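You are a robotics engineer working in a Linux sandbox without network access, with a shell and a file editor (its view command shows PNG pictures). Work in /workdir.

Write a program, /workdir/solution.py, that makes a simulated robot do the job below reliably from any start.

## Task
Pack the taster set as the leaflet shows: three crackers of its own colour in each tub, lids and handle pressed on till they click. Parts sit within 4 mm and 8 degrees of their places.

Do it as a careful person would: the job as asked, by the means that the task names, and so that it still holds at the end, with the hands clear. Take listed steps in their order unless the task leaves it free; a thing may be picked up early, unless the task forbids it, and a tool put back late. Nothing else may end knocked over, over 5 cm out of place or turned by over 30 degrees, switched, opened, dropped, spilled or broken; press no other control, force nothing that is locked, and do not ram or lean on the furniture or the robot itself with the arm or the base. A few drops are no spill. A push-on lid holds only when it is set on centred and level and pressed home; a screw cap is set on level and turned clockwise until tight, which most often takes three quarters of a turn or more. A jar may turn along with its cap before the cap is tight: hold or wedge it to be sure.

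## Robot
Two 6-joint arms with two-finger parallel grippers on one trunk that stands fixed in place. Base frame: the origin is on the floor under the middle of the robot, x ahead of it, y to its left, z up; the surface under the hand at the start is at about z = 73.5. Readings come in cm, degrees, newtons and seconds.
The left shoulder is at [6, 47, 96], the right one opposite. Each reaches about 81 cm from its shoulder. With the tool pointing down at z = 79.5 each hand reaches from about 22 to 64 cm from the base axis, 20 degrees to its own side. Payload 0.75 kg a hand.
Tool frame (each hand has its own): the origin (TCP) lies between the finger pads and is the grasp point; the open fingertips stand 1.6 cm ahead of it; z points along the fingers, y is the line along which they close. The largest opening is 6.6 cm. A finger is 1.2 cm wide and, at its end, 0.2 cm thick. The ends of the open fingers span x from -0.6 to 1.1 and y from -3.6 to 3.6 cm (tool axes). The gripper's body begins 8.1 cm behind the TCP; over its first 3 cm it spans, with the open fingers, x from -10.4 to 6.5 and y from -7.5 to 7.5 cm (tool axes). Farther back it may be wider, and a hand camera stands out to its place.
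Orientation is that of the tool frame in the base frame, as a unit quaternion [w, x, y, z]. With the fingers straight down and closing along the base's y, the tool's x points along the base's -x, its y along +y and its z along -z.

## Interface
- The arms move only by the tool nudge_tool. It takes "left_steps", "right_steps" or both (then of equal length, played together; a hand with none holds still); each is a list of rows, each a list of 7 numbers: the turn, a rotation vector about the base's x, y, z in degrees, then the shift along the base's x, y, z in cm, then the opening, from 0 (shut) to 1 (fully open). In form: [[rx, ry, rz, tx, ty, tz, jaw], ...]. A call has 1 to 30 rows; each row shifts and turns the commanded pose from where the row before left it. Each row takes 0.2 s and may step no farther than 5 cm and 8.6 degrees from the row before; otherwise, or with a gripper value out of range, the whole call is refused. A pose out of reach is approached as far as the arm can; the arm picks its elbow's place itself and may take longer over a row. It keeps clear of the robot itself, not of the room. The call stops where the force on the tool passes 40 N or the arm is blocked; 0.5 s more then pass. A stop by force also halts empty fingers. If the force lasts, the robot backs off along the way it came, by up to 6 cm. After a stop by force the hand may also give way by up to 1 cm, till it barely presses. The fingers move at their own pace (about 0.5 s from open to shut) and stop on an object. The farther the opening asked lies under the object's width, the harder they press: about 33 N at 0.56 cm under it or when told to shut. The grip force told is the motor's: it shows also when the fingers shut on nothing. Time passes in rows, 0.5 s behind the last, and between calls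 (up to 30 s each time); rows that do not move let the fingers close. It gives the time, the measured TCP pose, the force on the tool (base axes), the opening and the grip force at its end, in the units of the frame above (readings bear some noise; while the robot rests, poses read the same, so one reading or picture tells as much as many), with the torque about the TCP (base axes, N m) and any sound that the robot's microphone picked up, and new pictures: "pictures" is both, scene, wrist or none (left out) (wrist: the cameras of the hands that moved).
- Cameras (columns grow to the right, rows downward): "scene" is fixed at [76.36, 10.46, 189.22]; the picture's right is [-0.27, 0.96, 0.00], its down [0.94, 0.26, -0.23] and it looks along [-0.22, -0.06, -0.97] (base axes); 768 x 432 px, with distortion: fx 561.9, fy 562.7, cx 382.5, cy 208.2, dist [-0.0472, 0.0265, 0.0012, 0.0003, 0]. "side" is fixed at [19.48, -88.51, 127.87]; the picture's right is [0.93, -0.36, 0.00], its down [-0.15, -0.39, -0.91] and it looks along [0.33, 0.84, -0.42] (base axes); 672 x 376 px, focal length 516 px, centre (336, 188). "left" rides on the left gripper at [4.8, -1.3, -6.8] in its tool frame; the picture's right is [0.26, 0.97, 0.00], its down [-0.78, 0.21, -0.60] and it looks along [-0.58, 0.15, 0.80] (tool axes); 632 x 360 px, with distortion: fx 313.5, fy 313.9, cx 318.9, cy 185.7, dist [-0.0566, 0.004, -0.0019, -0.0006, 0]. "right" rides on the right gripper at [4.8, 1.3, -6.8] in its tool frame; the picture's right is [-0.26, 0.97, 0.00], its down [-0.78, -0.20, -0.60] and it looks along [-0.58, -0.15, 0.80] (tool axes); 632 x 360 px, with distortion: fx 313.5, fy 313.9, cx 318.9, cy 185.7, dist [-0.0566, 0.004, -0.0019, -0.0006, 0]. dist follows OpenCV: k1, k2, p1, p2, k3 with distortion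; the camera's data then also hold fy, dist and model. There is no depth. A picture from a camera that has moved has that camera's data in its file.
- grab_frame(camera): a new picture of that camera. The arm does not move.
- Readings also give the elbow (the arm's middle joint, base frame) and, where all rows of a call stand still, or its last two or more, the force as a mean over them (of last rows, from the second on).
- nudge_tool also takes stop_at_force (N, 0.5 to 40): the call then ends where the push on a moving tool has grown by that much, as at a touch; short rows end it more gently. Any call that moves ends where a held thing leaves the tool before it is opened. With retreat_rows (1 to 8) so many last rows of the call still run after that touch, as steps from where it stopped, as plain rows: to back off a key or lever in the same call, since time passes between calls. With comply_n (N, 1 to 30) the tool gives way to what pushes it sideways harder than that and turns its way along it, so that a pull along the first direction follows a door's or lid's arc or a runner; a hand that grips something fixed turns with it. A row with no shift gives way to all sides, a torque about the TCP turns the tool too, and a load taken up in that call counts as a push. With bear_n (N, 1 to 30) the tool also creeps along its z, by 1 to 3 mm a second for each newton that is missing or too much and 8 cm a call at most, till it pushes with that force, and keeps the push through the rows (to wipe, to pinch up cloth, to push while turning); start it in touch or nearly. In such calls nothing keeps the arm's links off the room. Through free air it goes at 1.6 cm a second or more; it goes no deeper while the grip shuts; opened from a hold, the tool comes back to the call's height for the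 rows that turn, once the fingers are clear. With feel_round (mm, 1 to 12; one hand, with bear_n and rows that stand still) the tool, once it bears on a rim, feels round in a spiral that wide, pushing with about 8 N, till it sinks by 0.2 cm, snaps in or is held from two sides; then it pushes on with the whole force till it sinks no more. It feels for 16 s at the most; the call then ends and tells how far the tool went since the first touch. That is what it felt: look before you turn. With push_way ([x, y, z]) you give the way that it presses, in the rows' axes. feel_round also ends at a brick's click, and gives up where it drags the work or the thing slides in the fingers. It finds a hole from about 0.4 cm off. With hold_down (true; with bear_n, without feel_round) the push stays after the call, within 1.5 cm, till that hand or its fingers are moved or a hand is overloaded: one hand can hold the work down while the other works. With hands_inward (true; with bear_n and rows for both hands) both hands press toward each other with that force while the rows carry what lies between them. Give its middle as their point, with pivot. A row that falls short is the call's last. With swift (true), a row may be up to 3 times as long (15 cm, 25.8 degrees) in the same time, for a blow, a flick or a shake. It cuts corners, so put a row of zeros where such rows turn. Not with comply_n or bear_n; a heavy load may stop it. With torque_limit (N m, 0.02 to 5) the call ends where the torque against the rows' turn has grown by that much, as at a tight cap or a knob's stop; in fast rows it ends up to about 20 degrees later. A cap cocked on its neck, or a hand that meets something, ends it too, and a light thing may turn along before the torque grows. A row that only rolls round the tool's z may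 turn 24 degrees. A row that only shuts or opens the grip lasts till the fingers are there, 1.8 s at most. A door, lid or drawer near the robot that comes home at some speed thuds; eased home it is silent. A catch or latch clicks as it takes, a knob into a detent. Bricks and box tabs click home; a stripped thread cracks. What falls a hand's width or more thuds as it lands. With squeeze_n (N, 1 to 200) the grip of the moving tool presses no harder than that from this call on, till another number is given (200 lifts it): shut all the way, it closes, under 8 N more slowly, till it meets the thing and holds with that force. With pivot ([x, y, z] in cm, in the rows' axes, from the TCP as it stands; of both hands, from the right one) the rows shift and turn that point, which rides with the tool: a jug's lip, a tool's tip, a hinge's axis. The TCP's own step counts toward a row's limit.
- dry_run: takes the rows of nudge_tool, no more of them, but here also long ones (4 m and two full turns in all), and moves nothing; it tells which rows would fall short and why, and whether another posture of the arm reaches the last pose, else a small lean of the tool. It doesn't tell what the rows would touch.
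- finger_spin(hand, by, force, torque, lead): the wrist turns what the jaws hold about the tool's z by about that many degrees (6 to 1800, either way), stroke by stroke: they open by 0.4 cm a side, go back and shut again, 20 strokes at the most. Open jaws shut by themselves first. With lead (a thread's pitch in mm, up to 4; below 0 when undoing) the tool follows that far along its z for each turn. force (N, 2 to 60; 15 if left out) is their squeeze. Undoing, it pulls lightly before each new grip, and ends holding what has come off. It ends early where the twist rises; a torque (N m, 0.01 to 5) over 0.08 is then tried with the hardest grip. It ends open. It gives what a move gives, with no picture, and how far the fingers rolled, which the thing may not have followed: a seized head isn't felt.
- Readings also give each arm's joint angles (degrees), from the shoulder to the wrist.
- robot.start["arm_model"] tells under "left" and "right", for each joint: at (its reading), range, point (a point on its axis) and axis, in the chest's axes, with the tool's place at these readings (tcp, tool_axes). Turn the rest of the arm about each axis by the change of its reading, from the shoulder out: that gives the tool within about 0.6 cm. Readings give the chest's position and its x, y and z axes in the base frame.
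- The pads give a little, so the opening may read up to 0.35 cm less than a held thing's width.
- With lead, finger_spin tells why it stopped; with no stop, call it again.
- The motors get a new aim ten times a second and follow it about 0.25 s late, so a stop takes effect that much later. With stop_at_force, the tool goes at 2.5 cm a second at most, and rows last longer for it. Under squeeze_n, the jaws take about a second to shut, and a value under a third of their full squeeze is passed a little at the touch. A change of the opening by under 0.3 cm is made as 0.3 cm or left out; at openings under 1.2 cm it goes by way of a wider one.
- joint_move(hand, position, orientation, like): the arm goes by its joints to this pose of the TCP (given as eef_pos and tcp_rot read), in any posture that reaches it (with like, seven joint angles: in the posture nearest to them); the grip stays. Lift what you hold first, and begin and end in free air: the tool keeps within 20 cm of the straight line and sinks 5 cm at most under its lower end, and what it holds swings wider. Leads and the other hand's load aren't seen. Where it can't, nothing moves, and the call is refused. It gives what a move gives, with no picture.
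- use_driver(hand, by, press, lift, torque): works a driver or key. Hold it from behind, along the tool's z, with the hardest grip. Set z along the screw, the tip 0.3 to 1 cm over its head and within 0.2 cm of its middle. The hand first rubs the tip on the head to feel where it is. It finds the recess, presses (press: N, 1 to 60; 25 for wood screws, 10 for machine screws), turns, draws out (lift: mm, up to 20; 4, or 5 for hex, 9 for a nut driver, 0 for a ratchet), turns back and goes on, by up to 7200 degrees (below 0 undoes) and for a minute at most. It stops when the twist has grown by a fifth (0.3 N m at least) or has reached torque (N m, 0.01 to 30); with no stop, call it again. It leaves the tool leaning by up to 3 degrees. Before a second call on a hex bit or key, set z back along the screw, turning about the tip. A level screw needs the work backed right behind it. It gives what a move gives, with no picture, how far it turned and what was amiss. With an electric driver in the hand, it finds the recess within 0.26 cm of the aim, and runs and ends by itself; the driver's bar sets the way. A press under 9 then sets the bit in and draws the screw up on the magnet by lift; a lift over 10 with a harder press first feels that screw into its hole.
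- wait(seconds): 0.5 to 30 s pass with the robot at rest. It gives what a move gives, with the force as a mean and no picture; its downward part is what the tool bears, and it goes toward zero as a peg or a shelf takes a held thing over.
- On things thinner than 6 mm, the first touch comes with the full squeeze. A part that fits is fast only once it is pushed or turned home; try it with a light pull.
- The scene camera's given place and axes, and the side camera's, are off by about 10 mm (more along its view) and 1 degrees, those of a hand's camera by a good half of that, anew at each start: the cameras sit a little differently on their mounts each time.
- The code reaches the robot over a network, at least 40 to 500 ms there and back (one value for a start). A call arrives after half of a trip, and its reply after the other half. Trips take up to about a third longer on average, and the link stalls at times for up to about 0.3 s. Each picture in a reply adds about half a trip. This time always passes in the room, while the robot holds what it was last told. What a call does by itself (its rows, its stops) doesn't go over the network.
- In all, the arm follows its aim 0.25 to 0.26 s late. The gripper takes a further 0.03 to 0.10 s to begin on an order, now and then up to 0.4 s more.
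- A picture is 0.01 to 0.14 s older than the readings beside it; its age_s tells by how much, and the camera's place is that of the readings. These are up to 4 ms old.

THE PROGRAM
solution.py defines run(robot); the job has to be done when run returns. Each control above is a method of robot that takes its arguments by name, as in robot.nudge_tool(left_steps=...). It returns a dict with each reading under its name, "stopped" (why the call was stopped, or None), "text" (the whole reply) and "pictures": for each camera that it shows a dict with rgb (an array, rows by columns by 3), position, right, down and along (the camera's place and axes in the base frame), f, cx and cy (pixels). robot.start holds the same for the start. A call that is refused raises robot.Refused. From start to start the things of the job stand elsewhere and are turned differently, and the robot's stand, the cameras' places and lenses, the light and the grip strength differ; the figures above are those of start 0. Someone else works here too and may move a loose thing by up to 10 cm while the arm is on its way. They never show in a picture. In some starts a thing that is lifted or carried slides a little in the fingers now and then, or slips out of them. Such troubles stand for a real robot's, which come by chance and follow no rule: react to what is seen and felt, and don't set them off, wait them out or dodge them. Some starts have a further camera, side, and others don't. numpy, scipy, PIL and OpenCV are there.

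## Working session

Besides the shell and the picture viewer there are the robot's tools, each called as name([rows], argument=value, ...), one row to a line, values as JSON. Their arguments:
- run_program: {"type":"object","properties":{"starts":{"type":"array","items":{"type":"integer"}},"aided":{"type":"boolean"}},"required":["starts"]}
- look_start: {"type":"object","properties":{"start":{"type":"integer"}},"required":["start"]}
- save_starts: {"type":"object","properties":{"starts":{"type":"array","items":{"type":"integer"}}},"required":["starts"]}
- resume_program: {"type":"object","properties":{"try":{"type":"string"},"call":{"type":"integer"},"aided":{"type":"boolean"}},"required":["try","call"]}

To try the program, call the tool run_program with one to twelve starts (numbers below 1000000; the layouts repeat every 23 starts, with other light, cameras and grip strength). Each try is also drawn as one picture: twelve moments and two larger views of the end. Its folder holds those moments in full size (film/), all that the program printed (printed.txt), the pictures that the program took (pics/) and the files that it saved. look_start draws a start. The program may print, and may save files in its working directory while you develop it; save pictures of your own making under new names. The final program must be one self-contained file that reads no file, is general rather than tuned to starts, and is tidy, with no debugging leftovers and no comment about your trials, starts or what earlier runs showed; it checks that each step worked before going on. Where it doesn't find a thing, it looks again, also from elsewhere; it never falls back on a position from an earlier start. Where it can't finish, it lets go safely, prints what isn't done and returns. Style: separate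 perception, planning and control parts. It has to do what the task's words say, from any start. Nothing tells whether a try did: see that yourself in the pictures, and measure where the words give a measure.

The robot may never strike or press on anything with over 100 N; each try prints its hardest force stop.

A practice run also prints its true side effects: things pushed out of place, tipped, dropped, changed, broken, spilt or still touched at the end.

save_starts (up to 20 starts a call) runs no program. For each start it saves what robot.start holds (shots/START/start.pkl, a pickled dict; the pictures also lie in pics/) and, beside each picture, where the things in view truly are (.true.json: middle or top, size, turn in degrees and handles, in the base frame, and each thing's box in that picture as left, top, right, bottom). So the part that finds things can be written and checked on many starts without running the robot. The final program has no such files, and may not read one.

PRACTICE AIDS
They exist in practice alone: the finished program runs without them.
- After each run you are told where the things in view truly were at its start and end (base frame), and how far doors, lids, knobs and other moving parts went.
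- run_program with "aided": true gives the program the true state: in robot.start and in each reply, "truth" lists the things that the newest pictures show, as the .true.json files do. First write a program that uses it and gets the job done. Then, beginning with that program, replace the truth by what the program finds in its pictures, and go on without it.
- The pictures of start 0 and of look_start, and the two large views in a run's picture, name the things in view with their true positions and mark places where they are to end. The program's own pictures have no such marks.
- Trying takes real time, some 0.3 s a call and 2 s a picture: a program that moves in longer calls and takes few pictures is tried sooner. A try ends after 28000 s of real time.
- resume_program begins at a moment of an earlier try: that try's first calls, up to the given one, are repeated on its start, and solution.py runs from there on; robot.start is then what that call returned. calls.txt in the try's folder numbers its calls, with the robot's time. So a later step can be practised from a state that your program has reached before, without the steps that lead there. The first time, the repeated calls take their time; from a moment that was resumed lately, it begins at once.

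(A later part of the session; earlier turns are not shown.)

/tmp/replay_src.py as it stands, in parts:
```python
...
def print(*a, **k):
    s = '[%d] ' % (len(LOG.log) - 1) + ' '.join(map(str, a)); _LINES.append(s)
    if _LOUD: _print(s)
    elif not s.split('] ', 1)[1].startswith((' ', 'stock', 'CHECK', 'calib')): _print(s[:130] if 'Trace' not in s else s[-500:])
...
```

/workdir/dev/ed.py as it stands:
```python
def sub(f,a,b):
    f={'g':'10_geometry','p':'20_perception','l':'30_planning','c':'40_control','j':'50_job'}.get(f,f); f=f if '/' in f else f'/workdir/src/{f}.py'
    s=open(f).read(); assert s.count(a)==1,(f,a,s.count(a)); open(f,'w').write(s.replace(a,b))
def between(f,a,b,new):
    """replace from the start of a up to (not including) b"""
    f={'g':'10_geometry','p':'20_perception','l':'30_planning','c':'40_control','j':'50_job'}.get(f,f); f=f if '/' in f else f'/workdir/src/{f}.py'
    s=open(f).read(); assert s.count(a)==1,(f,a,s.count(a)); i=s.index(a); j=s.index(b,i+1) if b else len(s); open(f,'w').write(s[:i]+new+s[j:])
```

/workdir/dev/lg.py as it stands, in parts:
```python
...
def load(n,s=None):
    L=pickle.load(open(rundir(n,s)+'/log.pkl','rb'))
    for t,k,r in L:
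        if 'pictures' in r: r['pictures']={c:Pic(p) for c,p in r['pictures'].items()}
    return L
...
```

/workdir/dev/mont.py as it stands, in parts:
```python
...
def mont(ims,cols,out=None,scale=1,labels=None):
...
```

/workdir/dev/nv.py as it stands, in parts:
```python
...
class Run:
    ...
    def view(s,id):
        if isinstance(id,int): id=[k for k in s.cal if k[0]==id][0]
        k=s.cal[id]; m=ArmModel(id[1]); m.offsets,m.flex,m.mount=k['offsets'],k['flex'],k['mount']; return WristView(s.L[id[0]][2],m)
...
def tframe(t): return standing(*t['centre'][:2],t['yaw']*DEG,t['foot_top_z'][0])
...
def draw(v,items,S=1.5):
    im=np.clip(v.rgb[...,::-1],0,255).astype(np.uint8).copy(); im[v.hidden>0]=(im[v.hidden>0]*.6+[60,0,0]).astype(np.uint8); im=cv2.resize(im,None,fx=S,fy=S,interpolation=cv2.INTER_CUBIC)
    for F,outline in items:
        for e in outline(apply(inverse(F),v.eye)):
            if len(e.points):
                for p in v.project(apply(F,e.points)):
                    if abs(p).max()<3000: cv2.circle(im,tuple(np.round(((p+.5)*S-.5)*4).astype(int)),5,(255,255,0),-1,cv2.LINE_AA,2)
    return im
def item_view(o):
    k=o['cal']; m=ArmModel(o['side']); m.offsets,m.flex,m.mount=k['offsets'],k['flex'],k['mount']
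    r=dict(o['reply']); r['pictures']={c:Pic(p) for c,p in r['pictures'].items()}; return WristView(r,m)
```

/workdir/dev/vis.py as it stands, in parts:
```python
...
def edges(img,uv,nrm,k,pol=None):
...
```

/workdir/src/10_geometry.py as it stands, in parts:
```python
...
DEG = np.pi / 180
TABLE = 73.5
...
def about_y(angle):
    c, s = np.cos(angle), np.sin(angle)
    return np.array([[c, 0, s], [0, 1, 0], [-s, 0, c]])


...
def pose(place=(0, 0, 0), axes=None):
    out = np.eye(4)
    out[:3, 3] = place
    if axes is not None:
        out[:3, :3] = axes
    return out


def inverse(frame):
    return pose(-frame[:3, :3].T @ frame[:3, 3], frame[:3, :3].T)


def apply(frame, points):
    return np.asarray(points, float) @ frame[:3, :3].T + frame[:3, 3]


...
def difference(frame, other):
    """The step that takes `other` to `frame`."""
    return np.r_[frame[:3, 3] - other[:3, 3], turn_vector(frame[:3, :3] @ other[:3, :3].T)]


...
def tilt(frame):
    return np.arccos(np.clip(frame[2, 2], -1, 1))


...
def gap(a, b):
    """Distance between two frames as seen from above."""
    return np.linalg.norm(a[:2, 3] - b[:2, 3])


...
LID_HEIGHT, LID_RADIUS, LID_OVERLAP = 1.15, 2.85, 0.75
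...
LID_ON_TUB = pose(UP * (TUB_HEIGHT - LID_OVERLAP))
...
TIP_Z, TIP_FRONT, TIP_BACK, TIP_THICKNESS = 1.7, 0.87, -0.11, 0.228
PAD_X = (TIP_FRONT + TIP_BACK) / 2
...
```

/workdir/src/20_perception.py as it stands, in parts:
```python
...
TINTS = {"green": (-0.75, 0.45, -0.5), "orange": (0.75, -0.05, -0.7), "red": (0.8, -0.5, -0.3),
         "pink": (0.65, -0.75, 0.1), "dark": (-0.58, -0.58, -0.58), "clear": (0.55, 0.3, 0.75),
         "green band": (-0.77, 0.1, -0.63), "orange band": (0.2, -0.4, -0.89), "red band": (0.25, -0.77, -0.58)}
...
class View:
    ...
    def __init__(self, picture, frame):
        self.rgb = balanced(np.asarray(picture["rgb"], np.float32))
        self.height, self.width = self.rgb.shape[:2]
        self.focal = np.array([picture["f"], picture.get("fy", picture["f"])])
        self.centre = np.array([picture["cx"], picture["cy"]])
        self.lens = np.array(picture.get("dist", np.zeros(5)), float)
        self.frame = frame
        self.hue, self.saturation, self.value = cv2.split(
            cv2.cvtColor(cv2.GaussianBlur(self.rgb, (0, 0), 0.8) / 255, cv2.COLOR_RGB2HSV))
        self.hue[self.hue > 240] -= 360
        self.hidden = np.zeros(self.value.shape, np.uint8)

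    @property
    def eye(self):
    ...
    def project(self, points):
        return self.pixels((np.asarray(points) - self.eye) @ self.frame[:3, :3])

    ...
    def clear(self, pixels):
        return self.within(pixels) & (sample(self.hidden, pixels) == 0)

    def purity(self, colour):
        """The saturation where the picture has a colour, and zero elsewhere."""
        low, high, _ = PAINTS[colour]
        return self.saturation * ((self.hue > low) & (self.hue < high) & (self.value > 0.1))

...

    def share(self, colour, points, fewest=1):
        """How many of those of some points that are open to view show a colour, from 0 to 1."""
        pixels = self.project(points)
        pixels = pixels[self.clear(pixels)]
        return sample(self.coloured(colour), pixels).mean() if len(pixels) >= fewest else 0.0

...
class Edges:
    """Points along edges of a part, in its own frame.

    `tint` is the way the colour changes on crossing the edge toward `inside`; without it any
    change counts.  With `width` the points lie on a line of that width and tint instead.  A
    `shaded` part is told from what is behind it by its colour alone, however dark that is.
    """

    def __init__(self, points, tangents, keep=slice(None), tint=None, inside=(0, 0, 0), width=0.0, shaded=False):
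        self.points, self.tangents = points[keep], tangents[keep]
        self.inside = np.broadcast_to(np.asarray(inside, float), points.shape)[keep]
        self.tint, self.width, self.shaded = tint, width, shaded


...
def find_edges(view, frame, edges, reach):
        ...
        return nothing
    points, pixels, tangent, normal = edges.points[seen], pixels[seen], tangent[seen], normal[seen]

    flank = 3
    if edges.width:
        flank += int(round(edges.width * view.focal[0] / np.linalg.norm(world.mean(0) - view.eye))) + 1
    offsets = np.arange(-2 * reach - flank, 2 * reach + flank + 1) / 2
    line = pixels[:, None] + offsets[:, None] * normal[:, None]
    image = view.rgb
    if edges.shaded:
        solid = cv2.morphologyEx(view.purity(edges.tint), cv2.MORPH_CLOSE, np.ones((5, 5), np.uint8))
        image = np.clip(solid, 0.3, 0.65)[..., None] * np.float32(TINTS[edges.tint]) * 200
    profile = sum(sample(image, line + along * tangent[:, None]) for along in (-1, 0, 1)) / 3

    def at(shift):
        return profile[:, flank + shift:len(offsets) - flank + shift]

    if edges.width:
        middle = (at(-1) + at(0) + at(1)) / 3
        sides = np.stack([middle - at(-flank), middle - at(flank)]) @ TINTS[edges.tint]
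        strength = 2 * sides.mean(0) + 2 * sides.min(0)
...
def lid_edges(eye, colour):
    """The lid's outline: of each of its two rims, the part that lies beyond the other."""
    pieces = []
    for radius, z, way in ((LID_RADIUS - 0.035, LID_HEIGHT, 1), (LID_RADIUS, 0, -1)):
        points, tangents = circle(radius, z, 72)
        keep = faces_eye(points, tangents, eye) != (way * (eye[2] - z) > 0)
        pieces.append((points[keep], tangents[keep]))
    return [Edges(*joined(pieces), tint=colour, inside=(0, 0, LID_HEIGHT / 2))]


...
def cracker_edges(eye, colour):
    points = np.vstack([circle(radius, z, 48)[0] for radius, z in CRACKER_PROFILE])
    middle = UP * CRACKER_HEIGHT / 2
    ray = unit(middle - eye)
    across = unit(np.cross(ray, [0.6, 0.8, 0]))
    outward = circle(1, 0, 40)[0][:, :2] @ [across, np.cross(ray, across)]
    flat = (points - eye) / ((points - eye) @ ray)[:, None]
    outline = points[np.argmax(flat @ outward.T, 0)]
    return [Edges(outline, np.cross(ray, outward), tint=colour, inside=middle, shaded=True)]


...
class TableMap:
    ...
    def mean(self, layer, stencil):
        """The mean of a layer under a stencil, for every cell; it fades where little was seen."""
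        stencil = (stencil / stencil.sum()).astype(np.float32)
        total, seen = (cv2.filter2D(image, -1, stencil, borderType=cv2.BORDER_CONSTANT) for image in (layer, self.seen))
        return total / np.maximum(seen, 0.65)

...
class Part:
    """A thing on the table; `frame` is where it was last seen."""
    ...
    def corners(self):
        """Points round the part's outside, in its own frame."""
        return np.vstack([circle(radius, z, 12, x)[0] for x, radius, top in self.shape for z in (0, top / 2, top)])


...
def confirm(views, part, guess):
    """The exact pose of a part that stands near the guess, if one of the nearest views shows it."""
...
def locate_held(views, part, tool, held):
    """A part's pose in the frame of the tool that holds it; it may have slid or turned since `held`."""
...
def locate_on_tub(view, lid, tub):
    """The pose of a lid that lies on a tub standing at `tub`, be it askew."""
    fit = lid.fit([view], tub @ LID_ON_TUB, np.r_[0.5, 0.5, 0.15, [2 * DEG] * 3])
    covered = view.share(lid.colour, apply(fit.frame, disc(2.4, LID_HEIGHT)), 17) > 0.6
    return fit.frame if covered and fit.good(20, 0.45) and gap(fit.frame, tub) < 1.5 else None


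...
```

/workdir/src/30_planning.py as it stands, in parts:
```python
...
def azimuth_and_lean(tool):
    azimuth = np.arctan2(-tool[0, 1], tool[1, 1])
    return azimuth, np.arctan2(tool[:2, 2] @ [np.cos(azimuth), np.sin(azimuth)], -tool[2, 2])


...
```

View /workdir/v/a.png

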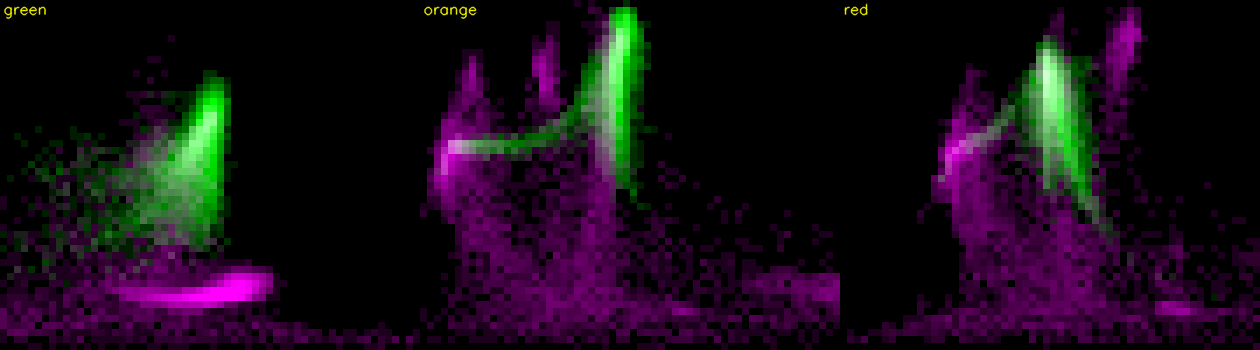

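```bash
cd /workdir/dev && python - <<'E'
from ed import *
sub('p','''    change counts.  With `width` the points lie on a line of that width and tint instead.  A
    `shaded` part is told from what is behind it by its colour alone, however dark that is.
    """

    def __init__(self, points, tangents, keep=slice(None), tint=None, inside=(0, 0, 0), width=0.0, shaded=False):''','''    change counts.  With `width` the points lie on a line of that width and tint instead.  With
    `vivid` the part is told from what is behind it by its colour alone, however it is shaded:
    the two numbers are the saturations that count as none and as all of that colour.
    """

    def __init__(self, points, tangents, keep=slice(None), tint=None, inside=(0, 0, 0), width=0.0, vivid=None):''')
sub('p','self.tint, self.width, self.shaded = tint, width, shaded','self.tint, self.width, self.vivid = tint, width, vivid')
sub('p','''    image = view.rgb
    if edges.shaded:
        solid = cv2.morphologyEx(view.purity(edges.tint), cv2.MORPH_CLOSE, np.ones((5, 5), np.uint8))
        image = np.clip(solid, 0.3, 0.65)[..., None] * np.float32(TINTS[edges.tint]) * 200
''','''    image = view.rgb if edges.vivid is None else view.silhouette(edges.tint, *edges.vivid)
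''')
sub('p','''    def share(self, colour, points, fewest=1):''','''    def silhouette(self, colour, faint, full):
        """A picture that is flat in a colour's tint where this one has that colour, and black elsewhere."""
        if (colour, faint, full) not in self.silhouettes:
            solid = cv2.morphologyEx(self.purity(colour), cv2.MORPH_CLOSE, np.ones((5, 5), np.uint8))
            solid = np.clip((solid - faint) / (full - faint), 0, 1)
            self.silhouettes[colour, faint, full] = 70 * solid[..., None] * np.float32(TINTS[colour])
        return self.silhouettes[colour, faint, full]

    def share(self, colour, points, fewest=1):''')
sub('p','''        self.hidden = np.zeros(self.value.shape, np.uint8)
''','''        self.hidden = np.zeros(self.value.shape, np.uint8)
        self.silhouettes = {}
''')
sub('p','inside=middle, shaded=True)]','inside=middle, vivid=(0.3, 0.65))]')
sub('p','tint=colour, inside=(0, 0, LID_HEIGHT / 2))]','tint=colour, inside=(0, 0, LID_HEIGHT / 2), vivid=(0.24, 0.46))]')
E
cat > d3.py <<'E'
"""held lid benchmark: chains the fits of each grasp from the grasp's own pose"""
from nv import *
S=[o for o in pickle.load(open('set_lid.pkl','rb')) if o['tag']=='held']
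kind='lid'; rows=[]; prev=None; FITS=[]
_fe=G['fit_edges']
def fe(*a,**k): r=_fe(*a,**k); FITS.append(r); return r
G['fit_edges']=fe
for o in S:
    v=item_view(o); p=Part(*o['part'])
    new=prev is None or prev['run']!=o['run'] or not np.allclose(o['last'],prev['found'] if prev['found'] is not None else prev['last'])
    if new: held=o['last']
    FITS.clear(); r=locate_held([v],p,v.tool,held); n=len(FITS)
    if r is None: rows.append((o['run'],o['call'],p.colour,new,9,9,FITS[0].agreeing,FITS[0].share,n,np.zeros(6)))
    else:
        f=min(FITS,key=lambda f:np.abs(f.frame-v.tool@r).sum()); d=difference(r,held)
        rows.append((o['run'],o['call'],p.colour,new,np.linalg.norm(apply(r,p.corners())-apply(held,p.corners()),axis=1).max(),np.linalg.norm(d[3:])/DEG,f.agreeing,f.share,n,d*np.r_[1,1,1,[57.3]*3])); held=r
    prev=o
for new in(True,False):
    a=np.array([r[4:9] for r in rows if r[3]==new]); print('first' if new else 'later',len(a),'move',np.percentile(a[:,0],[50,90,99,100]),'deg',np.percentile(a[:,1],[50,90,99,100]),'n',np.percentile(a[:,2],[0,1,10,50]),'share',np.percentile(a[:,3],[0,1,10,50]),'searches',(a[:,4]>1).sum(),'mean',np.mean([r[9] for r in rows if r[3]==new],0))
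for r in sorted(rows,key=lambda r:-r[4])[:14]: print(r[:4],'%.2f %.1f %d %.2f %d'%r[4:9],r[9])
print([(r[0],r[1],r[6],round(r[7],2)) for r in sorted(rows,key=lambda r:r[7])[:9]])
E
time python d3.py
```

```text
first 169 move [0.15 0.28 0.53 1.8 ] deg [ 1.29  2.17  3.13 21.59] n [34.   38.36 47.   51.  ] share [0.76 0.77 0.81 0.88] searches 1 mean [-0.06  0.    0.07 -0.27 -1.05  0.02]
later 199 move [0.07 0.16 0.31 0.47] deg [0.71 1.86 3.02 5.07] n [35.   37.98 43.   53.  ] share [0.68 0.72 0.75 0.92] searches 19 mean [ 0.    0.   -0.01  0.1   0.04 -0.05]
('038_707096', 347, 'red', True) 1.80 21.6 51 0.85 79 [  0.43   0.09  -0.5   -2.75 -21.41  -0.49]
('036_640002', 319, 'red', True) 0.58 1.3 48 0.81 1 [ 0.23  0.07  0.46 -0.78  0.89  0.5 ]
('036_680016', 259, 'red', True) 0.51 2.2 48 0.81 1 [ 0.04 -0.01  0.39 -0.31  2.18  0.14]
('026_3156', 361, 'orange', False) 0.47 3.0 47 0.80 1 [ 0.09  0.02  0.32  0.11  2.99 -0.09]
('031_234567', 291, 'orange', True) 0.47 2.8 45 0.78 1 [ 0.04 -0.01  0.32 -0.38  2.8   0.21]
('026_4014', 268, 'green', True) 0.45 2.3 53 0.88 1 [ 0.01 -0.01  0.33 -0.64  2.23  0.23]
('026_3156', 358, 'orange', True) 0.43 1.9 45 0.76 1 [-0.09 -0.03  0.31 -1.36  1.31  0.1 ]
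('026_10832', 267, 'red', True) 0.41 2.0 60 1.00 1 [-0.07  0.01  0.3  -0.02  1.95 -0.  ]
('026_4014', 322, 'red', False) 0.41 1.1 57 0.93 1 [-0.04  0.    0.35 -0.12 -1.14  0.  ]
('031_86868', 300, 'orange', True) 0.40 0.7 55 0.89 1 [-0.32  0.01  0.23 -0.07 -0.69  0.06]
('036_550091', 258, 'red', True) 0.35 1.5 53 0.90 1 [-0.3   0.02  0.14  0.58 -1.35 -0.2 ]
('026_7422', 259, 'green', True) 0.32 1.2 52 0.90 1 [-0.29  0.    0.09 -0.65 -0.86  0.42]
('031_53535', 264, 'green', False) 0.31 5.1 60 1.00 1 [-0.06  0.02 -0.03  0.6  -5.03 -0.24]
('033_430019', 304, 'green', True) 0.31 2.8 48 0.83 1 [-0.08 -0.04  0.16 -1.89 -2.1  -0.  ]
[('026_3156', 418, 41, 0.68), ('031_11661', 330, 41, 0.71), ('031_53535', 312, 43, 0.72), ('031_75757', 278, 43, 0.72), ('036_660014', 321, 43, 0.72), ('033_410007', 310, 42, 0.72), ('034_530079', 346, 42, 0.72), ('036_620013', 328, 42, 0.72), ('036_620013', 332, 42, 0.72)]
real	0m17.975s
user	0m17.882s
sys	0m0.271s
```

```bash
cd /workdir/dev && python - <<'E'
from nv import *
T={(o['run'],o['call']):(o['found'][:3,3]-tframe(o['truth'][0])[:3,3]) for o in pickle.load(open('set_tub.pkl','rb')) if o['tag']=='seated' and o['found'] is not None and o['truth']}
pickle.dump(T,open('tub_err.pkl','wb'))
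E
cat > d4.py <<'E'
from nv import *
S=[o for o in pickle.load(open('set_lid.pkl','rb')) if o['tag']=='held']; T=pickle.load(open('tub_err.pkl','rb'))
prev=None; E=[]; ims=[]; lab=[]
for o in S:
    v=item_view(o); p=Part(*o['part'])
    new=prev is None or prev['run']!=o['run'] or not np.allclose(o['last'],prev['found'] if prev['found'] is not None else prev['last'])
    if new: held=first_=o['last']; te=None
    r=locate_held([v],p,v.tool,held); held=r; prev=o
    te=T.get((o['run'],o['call']),te)
    if te is not None and o['truth'] and o['found'] is not None:
        t=o['truth'][0]; e=[v.tool[:3,:3].T@(apply(v.tool@h,[0,0,.575])-t['centre']-te) for h in(first_,o['found'],r)]
        E.append((np.ravel(e),[tilt(v.tool@h)/DEG-t['tilt'] for h in(first_,o['found'],r)],new,o['run'],o['call']))
    if (o['run'],o['call']) in [('036_640002',319),('036_680016',259),('026_3156',361),('031_234567',291),('026_4014',268),('026_4014',322),('026_3156',418),('031_53535',264),('038_710135',298),('038_710135',361),('038_707096',304),('031_11661',330)]:
        F=v.tool@r; im=draw(v,[(F,partial(lid_edges,colour=p.colour))],1.5); c=(v.project(F[:3,3])*1.5).astype(int); x=np.clip(c[0]-230,0,im.shape[1]-460); y=np.clip(c[1]-190,0,im.shape[0]-340)
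        ims.append(im[y:y+340,x:x+460]); lab.append(f"{o['run']} {o['call']}")
for new in(True,False):
  a=np.array([e[0] for e in E if e[2]==new]).reshape(-1,3,3); b=np.array([e[1] for e in E if e[2]==new])
  for i,n in enumerate(('grasp','old','new')): print(new,n,'mean',a[:,i].mean(0),'sd',a[:,i].std(0),'norm',np.percentile(np.linalg.norm(a[:,i],axis=1),[50,90,99,100]),'tilt',np.percentile(abs(b[:,i]),[50,90,99,100]))
print([(e[3],e[4],e[0][6:]) for e in sorted(E,key=lambda e:-np.linalg.norm(e[0][6:]))[:6]])
mont(ims,3,'/workdir/v/a.png',1,lab)
E
python d4.py
```

```text
True grasp mean [ 0.14 -0.01 -0.1 ] sd [0.11 0.07 0.09] norm [0.19 0.32 0.56 0.79] tilt [ 0.36  0.85  3.33 22.18]
True old mean [ 0.11 -0.01 -0.07] sd [0.06 0.07 0.06] norm [0.16 0.24 0.3  0.35] tilt [0.45 0.98 1.69 2.32]
True new mean [ 0.09 -0.01 -0.03] sd [0.06 0.08 0.06] norm [0.14 0.22 0.28 0.35] tilt [0.87 1.9  2.74 3.33]
False grasp mean [ 0.13 -0.01 -0.1 ] sd [0.12 0.07 0.13] norm [0.19 0.38 0.74 0.76] tilt [ 0.36  0.98  6.68 22.56]
False old mean [ 0.07 -0.01 -0.05] sd [0.2  0.08 0.15] norm [0.17 0.28 1.14 1.21] tilt [0.55 1.53 8.69 9.4 ]
False new mean [ 0.09 -0.   -0.04] sd [0.06 0.08 0.07] norm [0.14 0.21 0.3  0.34] tilt [0.52 1.25 2.92 3.47]
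[('026_9126', 321, array([ 0.05,  0.25, -0.23])), ('026_4867', 377, array([0.27, 0.2 , 0.06])), ('031_86868', 306, array([ 0.08,  0.13, -0.27])), ('026_3156', 418, array([-0.01,  0.23,  0.19])), ('031_53535', 264, array([ 0.28,  0.06, -0.09])), ('033_460037', 272, array([0.18, 0.15, 0.18]))]
```

View /workdir/v/a.png

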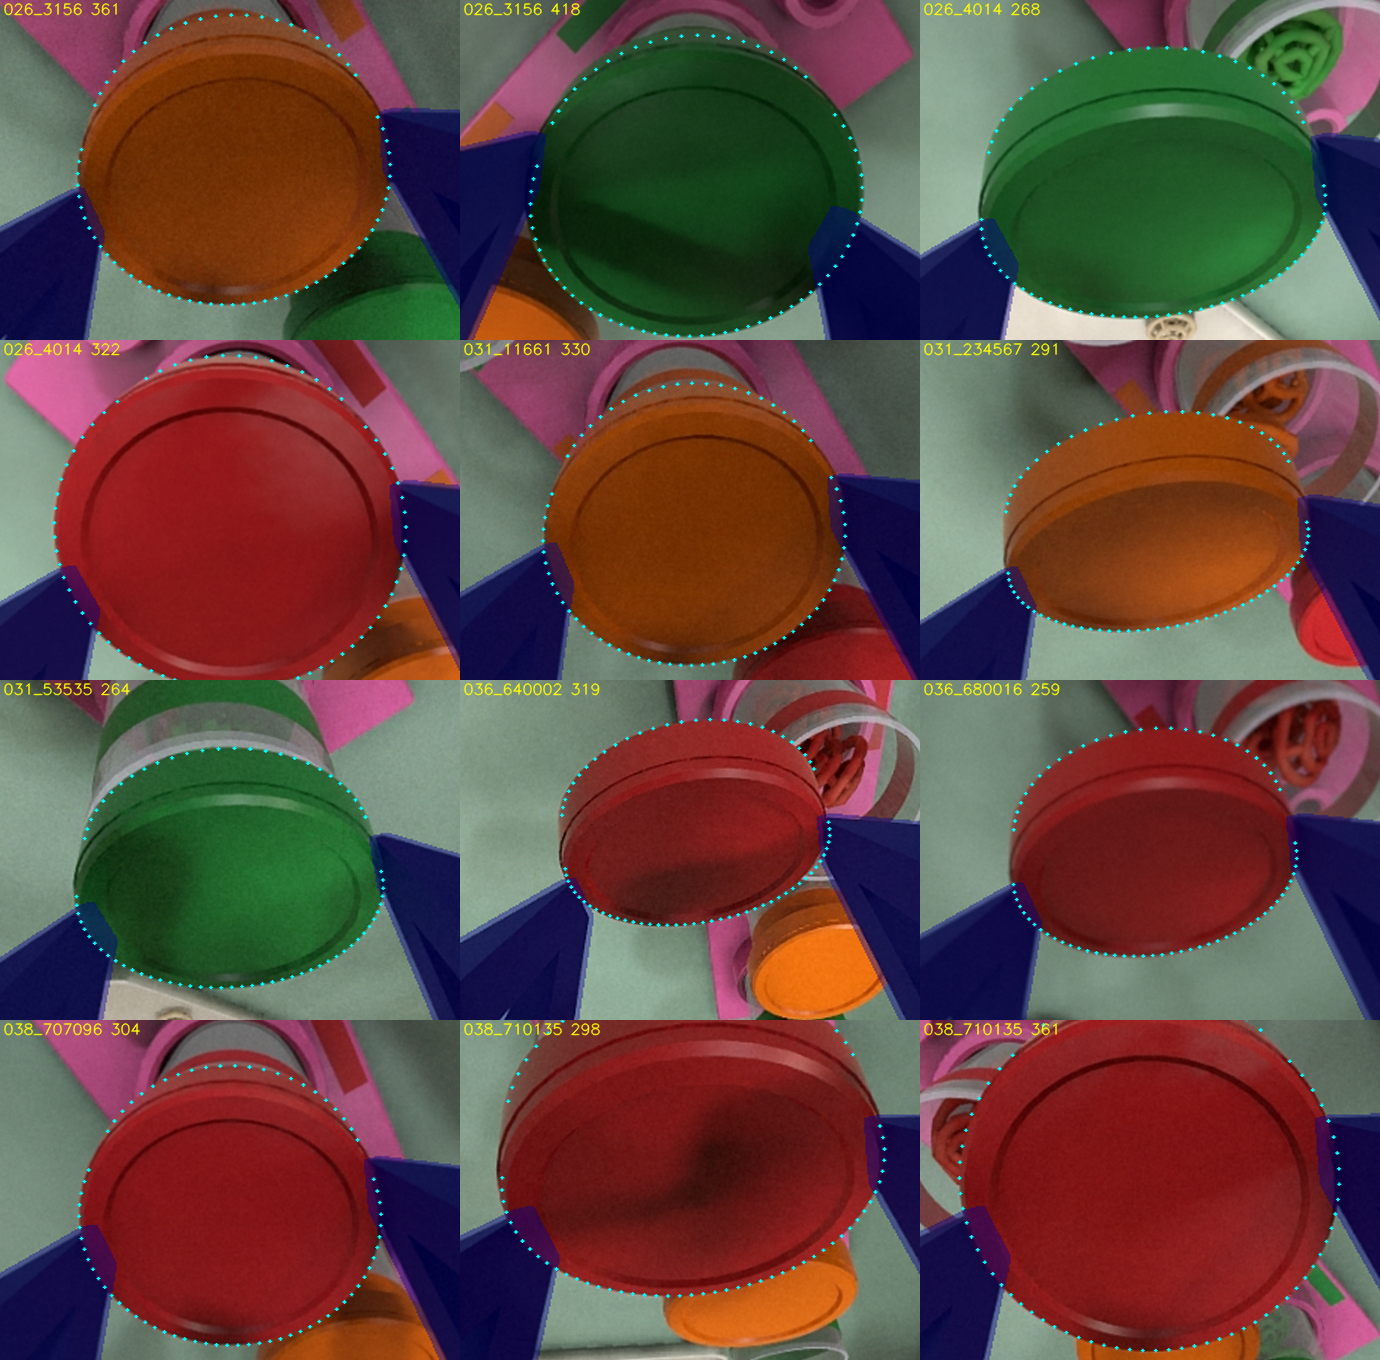

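```bash
cd /workdir/dev && cat > d5.py <<'E'
"""recovery from a wrong guess"""
from nv import *
kind=sys.argv[1]; S=[o for o in pickle.load(open(f'set_{kind}.pkl','rb')) if o['tag']=='held' and o['found'] is not None]; rng=np.random.default_rng(1); rows=[]
for o in S[int(sys.argv[2])::int(sys.argv[3])]:
    v=item_view(o); p=Part(*o['part']); ref=locate_held([v],p,v.tool,o['last'])
    if ref is None or np.linalg.norm(difference(ref,o['last'])[:3])>.6: continue
    pad=pose((PAD_X,0,TIP_Z-.4)); a=rng.choice([-1,1])*rng.uniform(3,25); s=np.r_[rng.uniform(-.5,.5),0,rng.uniform(-.5,0.1)]
    g=pad@pose(s,about_y(a*DEG))@inverse(pad)@ref; r=locate_held([v],p,v.tool,g)
    d=None if r is None else difference(r,ref); rows.append((9 if r is None else np.linalg.norm(d[:3]),90 if r is None else np.arccos(min(1,r[:3,2]@ref[:3,2]))/DEG,o['run'],o['call'],round(a),round(azimuth_and_lean(inverse(ref))[1]/DEG)))
a=np.array([r[:2] for r in rows]); print(len(a),np.percentile(a,[50,75,90,97,100],axis=0).T)
for r in sorted(rows,key=lambda r:-r[1])[:10]: print('%.2f %.1f'%r[:2],r[2:])
E
(python d5.py lid 0 3 > /tmp/a.txt & python d5.py tub 0 6 > /tmp/b.txt; wait); cat /tmp/a.txt /tmp/b.txt
cat > d6.py <<'E'
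"""lids on tubs and on the table"""
from nv import *
S=pickle.load(open('set_lid.pkl','rb')); FITS=[]
_fe=G['fit_edges']
def fe(*a,**k): r=_fe(*a,**k); FITS.append(r); return r
G['fit_edges']=fe
rows=[]; ag=[]
for o in S:
    if o['tag']=='held': continue
    v=item_view(o); p=Part(*o['part']); t=o['truth'][0] if o['truth'] else None; FITS.clear()
    if o['tag']=='seated':
        r=locate_on_tub(v,p,o['last']@inverse(LID_ON_TUB)); on=t is not None and t['centre'][2]>80 and gap(tframe(t),o['last'])<3
        f=FITS[0] if r is None else min(FITS,key=lambda f:np.abs(f.frame-r).sum())
        rows.append((on,r is not None,o['found'] is not None,f.agreeing,round(f.share,2),round(gap(f.frame,o['last']),2),round(tilt(f.frame)/DEG,1),t and t['tilt'],o['run'],o['call'],p.colour,len(FITS)))
    elif o['last'][2,3]<TABLE+3 and o['found'] is not None:
        r=confirm([v],p,o['found']); ag.append((9 if r is None else np.linalg.norm(r[:3,3]-o['found'][:3,3]),FITS[-1].share,*(np.zeros(3) if r is None else r[:3,3]-o['found'][:3,3])))
import collections; print(collections.Counter(r[:3] for r in rows))
good=[r for r in rows if r[0] and r[1] and r[7]<4]; a=np.array([r[3:7] for r in good]); print('n,share,gap,tilt',np.percentile(a,[0,1,10,50,90,99,100],axis=0).T,'searches',sum(r[-1]>1 for r in good))
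for r in rows:
    if r[0]!=r[1] or r[0] and r[7]>=4: print(r)
print('table',np.percentile(ag,[0,1,50,99,100],axis=0).T)
E
python d6.py
```

```text
120 [[ 0.02  0.03  0.06  0.16  1.26]
 [ 0.32  0.67  1.74  3.98 53.43]]
0.80 53.4 ('031_86868', 306, 17, 40)
0.77 47.9 ('033_440025', 275, 22, 40)
1.26 7.6 ('038_710135', 293, -24, 29)
0.03 4.2 ('038_707096', 348, -9, -24)
0.18 3.8 ('036_620013', 324, 17, -2)
0.07 3.7 ('038_710135', 266, 15, 1)
0.09 3.6 ('031_42424', 330, 20, -1)
0.06 2.3 ('038_700005', 300, -21, 3)
0.06 2.2 ('038_707096', 278, 24, 2)
0.05 2.1 ('031_345678', 318, -7, -1)
88 [[0.   0.   0.01 0.01 0.11]
 [0.01 0.03 0.05 0.07 0.28]]
0.11 0.3 ('036_550091', 93, 13, 28)
0.01 0.1 ('031_31337', 56, 8, -1)
0.01 0.1 ('031_64646', 84, -15, -1)
0.00 0.1 ('036_640002', 85, -18, 28)
0.00 0.1 ('033_450031', 66, 12, 3)
0.00 0.1 ('033_400001', 81, -7, 0)
0.01 0.1 ('034_560097', 80, 24, 3)
0.00 0.0 ('033_420013', 86, 23, 3)
0.01 0.0 ('033_470043', 70, 17, 3)
0.01 0.0 ('033_430019', 73, 14, 35)
Counter({(np.True_, True, True): 273, (False, False, False): 166, (np.True_, False, True): 60, (np.True_, False, False): 4, (np.True_, True, False): 2})
n,share,gap,tilt [[22.   29.   36.   49.   61.   67.3  69.  ]
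 [ 0.46  0.46  0.53  0.72  0.9   1.    1.  ]
 [ 0.01  0.01  0.05  0.13  0.24  0.36  0.68]
 [ 0.    0.1   0.3   0.9   1.7   2.13  2.4 ]] searches 0
(np.True_, False, True, 27, 0.38, np.float64(0.34), np.float64(2.8), 0, '026_10832', 372, 'orange', 1)
(np.True_, False, True, 25, 0.35, np.float64(0.47), np.float64(2.0), 0, '026_2303', 384, 'orange', 1)
(np.True_, False, False, 20, 1.0, np.float64(0.09), np.float64(0.6), 0, '026_3156', 331, 'green', 1)
(np.True_, False, True, 32, 0.44, np.float64(0.52), np.float64(2.6), 0, '026_3156', 465, 'orange', 1)
(np.True_, False, True, 27, 0.38, np.float64(0.45), np.float64(2.4), 0, '026_4014', 379, 'orange', 1)
(np.True_, False, True, 31, 0.43, np.float64(0.28), np.float64(1.1), 0, '026_4867', 430, 'orange', 1)
(np.True_, False, True, 25, 0.35, np.float64(0.26), np.float64(2.4), 0, '026_8274', 357, 'orange', 1)
(np.True_, False, True, 32, 0.44, np.float64(0.43), np.float64(2.2), 0, '026_9126', 368, 'orange', 1)
(np.True_, False, True, 27, 0.38, np.float64(0.51), np.float64(3.0), 0, '026_9980', 367, 'orange', 1)
(np.True_, False, True, 25, 0.35, np.float64(0.27), np.float64(0.6), 0, '031_11661', 409, 'orange', 1)
(np.True_, False, True, 22, 0.31, np.float64(0.16), np.float64(0.9), 0, '031_123456', 364, 'orange', 1)
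(np.True_, False, True, 23, 0.32, np.float64(0.75), np.float64(1.6), 0, '031_234567', 378, 'orange', 1)
(np.True_, False, True, 24, 0.33, np.float64(0.4), np.float64(1.9), 0, '031_31337', 392, 'orange', 1)
(np.True_, False, True, 26, 0.36, np.float64(0.15), np.float64(0.2), 0, '031_345678', 371, 'orange', 1)
(np.True_, False, True, 23, 0.32, np.float64(0.34), np.float64(1.7), 0, '031_42424', 380, 'orange', 1)
(np.True_, False, True, 32, 0.44, np.float64(0.2), np.float64(1.2), 0, '031_53535', 367, 'orange', 1)
(np.True_, False, True, 31, 0.43, np.float64(0.26), np.float64(1.2), 0, '031_53535', 371, 'orange', 1)
(np.True_, False, True, 29, 0.4, np.float64(0.11), np.float64(1.9), 0, '031_64646', 376, 'orange', 1)
(np.True_, False, True, 25, 0.35, np.float64(0.39), np.float64(2.5), 0, '031_75757', 355, 'orange', 1)
(np.True_, False, True, 25, 0.35, np.float64(0.44), np.float64(1.4), 0, '031_86868', 376, 'orange', 1)
(np.True_, False, True, 31, 0.43, np.float64(0.05), np.float64(0.8), 0, '031_97979', 376, 'green', 1)
(np.True_, False, True, 27, 0.38, np.float64(0.56), np.float64(2.0), 0, '031_97979', 376, 'orange', 1)
(np.True_, False, True, 27, 0.38, np.float64(0.35), np.float64(1.6), 0, '032_20011', 423, 'orange', 1)
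(np.True_, False, True, 27, 0.38, np.float64(0.69), np.float64(2.9), 0, '033_400001', 356, 'orange', 1)
(np.True_, False, True, 30, 0.42, np.float64(0.47), np.float64(1.9), 0, '033_410007', 353, 'orange', 1)
(np.True_, False, True, 28, 0.39, np.float64(0.59), np.float64(2.8), 0, '033_420013', 372, 'orange', 1)
(np.True_, False, True, 31, 0.43, np.float64(0.34), np.float64(0.4), 0, '033_430019', 355, 'green', 1)
(np.True_, False, True, 30, 0.42, np.float64(0.6), np.float64(3.1), 0, '033_430019', 355, 'orange', 1)
(np.True_, False, True, 24, 0.33, np.float64(0.63), np.float64(1.7), 0, '033_440025', 344, 'orange', 1)
(np.True_, False, True, 32, 0.44, np.float64(0.46), np.float64(2.5), 0, '033_450031', 353, 'orange', 1)
(np.True_, False, True, 27, 0.38, np.float64(0.23), np.float64(1.7), 0, '033_460037', 376, 'orange', 1)
(np.True_, False, True, 25, 0.35, np.float64(0.06), np.float64(0.8), 0, '033_470043', 353, 'orange', 1)
(np.True_, False, True, 25, 0.35, np.float64(0.4), np.float64(2.1), 0, '033_480049', 405, 'orange', 1)
(np.True_, False, True, 21, 0.4, np.float64(0.28), np.float64(1.0), 0, '033_480049', 405, 'red', 1)
(np.True_, False, True, 25, 0.35, np.float64(0.27), np.float64(2.6), 0, '033_490055', 365, 'orange', 1)
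(np.True_, False, True, 29, 0.4, np.float64(0.19), np.float64(0.8), 0, '033_490055', 365, 'red', 1)
(np.True_, False, True, 25, 0.35, np.float64(0.46), np.float64(1.9), 0, '033_500061', 340, 'orange', 1)
(np.True_, False, True, 17, 0.42, np.float64(0.77), np.float64(0.9), 0, '033_510067', 358, 'green', 1)
(np.True_, False, True, 27, 0.38, np.float64(0.95), np.float64(2.3), 0, '033_510067', 358, 'orange', 1)
(np.True_, False, True, 31, 0.43, np.float64(0.17), np.float64(1.2), 0, '034_530079', 418, 'green', 1)
(np.True_, False, True, 31, 0.43, np.float64(0.53), np.float64(2.8), 0, '034_530079', 418, 'orange', 1)
(np.True_, False, True, 29, 0.4, np.float64(0.56), np.float64(2.5), 0, '034_560097', 512, 'orange', 1)
(np.True_, False, True, 27, 0.38, np.float64(0.24), np.float64(2.0), 0, '036_11661', 367, 'orange', 1)
(np.True_, False, True, 30, 0.42, np.float64(0.33), np.float64(1.2), 0, '036_520073', 351, 'orange', 1)
(np.True_, False, True, 25, 0.35, np.float64(0.34), np.float64(2.7), 0, '036_550091', 359, 'orange', 1)
(np.True_, False, True, 24, 0.33, np.float64(0.47), np.float64(2.0), 0, '036_610007', 361, 'orange', 1)
(np.True_, False, True, 30, 0.42, np.float64(0.6), np.float64(2.8), 0, '036_620013', 385, 'orange', 1)
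(np.True_, False, True, 32, 0.44, np.float64(0.16), np.float64(2.2), 0, '036_630019', 356, 'green', 1)
(np.True_, False, True, 21, 0.29, np.float64(0.3), np.float64(1.4), 0, '036_630019', 356, 'orange', 1)
(np.True_, False, True, 29, 0.4, np.float64(0.59), np.float64(2.6), 0, '036_640002', 371, 'orange', 1)
(np.True_, False, True, 29, 0.4, np.float64(0.58), np.float64(3.0), 0, '036_650008', 343, 'orange', 1)
(np.True_, False, True, 23, 0.32, np.float64(0.52), np.float64(1.9), 0, '036_660014', 369, 'orange', 1)
(np.True_, False, True, 31, 0.43, np.float64(0.18), np.float64(1.6), 0, '036_670020', 365, 'orange', 1)
(np.True_, False, True, 31, 0.43, np.float64(0.13), np.float64(1.3), 0, '036_680016', 357, 'green', 1)
(np.True_, False, True, 31, 0.43, np.float64(0.55), np.float64(2.5), 0, '036_680016', 357, 'orange', 1)
(np.True_, False, True, 31, 0.43, np.float64(0.17), np.float64(1.3), 0, '036_690022', 350, 'orange', 1)
(np.True_, False, True, 32, 0.44, np.float64(0.18), np.float64(2.1), 0, '038_700005', 374, 'green', 1)
(np.True_, False, True, 25, 0.35, np.float64(0.4), np.float64(1.8), 0, '038_700005', 374, 'orange', 1)
(np.True_, False, True, 24, 0.33, np.float64(0.6), np.float64(2.0), 0, '038_701018', 371, 'orange', 1)
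(np.True_, False, True, 29, 0.4, np.float64(0.48), np.float64(2.1), 0, '038_705070', 370, 'orange', 1)
(np.True_, True, True, 35, 0.49, np.float64(0.28), np.float64(1.4), 19, '038_707096', 313, 'red', 1)
(np.True_, False, False, 24, 0.44, np.float64(0.92), np.float64(1.4), 22, '038_707096', 338, 'red', 1)
(np.True_, True, True, 42, 0.58, np.float64(1.38), np.float64(1.1), 22, '038_707096', 340, 'red', 1)
(np.True_, True, True, 37, 0.51, np.float64(1.23), np.float64(0.9), 22, '038_707096', 341, 'red', 1)
(np.True_, False, True, 4, 0.06, np.float64(0.25), np.float64(0.2), 22, '038_707096', 343, 'red', 1)
(np.True_, True, True, 36, 0.5, np.float64(0.51), np.float64(0.2), 19, '038_710135', 369, 'red', 1)
(np.True_, False, False, 29, 0.4, np.float64(1.37), np.float64(0.8), 22, '038_710135', 393, 'red', 1)
(np.True_, False, False, 47, 0.65, np.float64(1.57), np.float64(2.0), 22, '038_710135', 395, 'red', 1)
table [[ 0.    0.01  0.04  0.17  0.27]
 [ 0.81  0.86  0.97  1.    1.  ]
 [-0.11 -0.08 -0.01  0.1   0.24]
 [-0.05 -0.04 -0.01  0.05  0.11]
 [-0.11 -0.07  0.02  0.14  0.15]]
```

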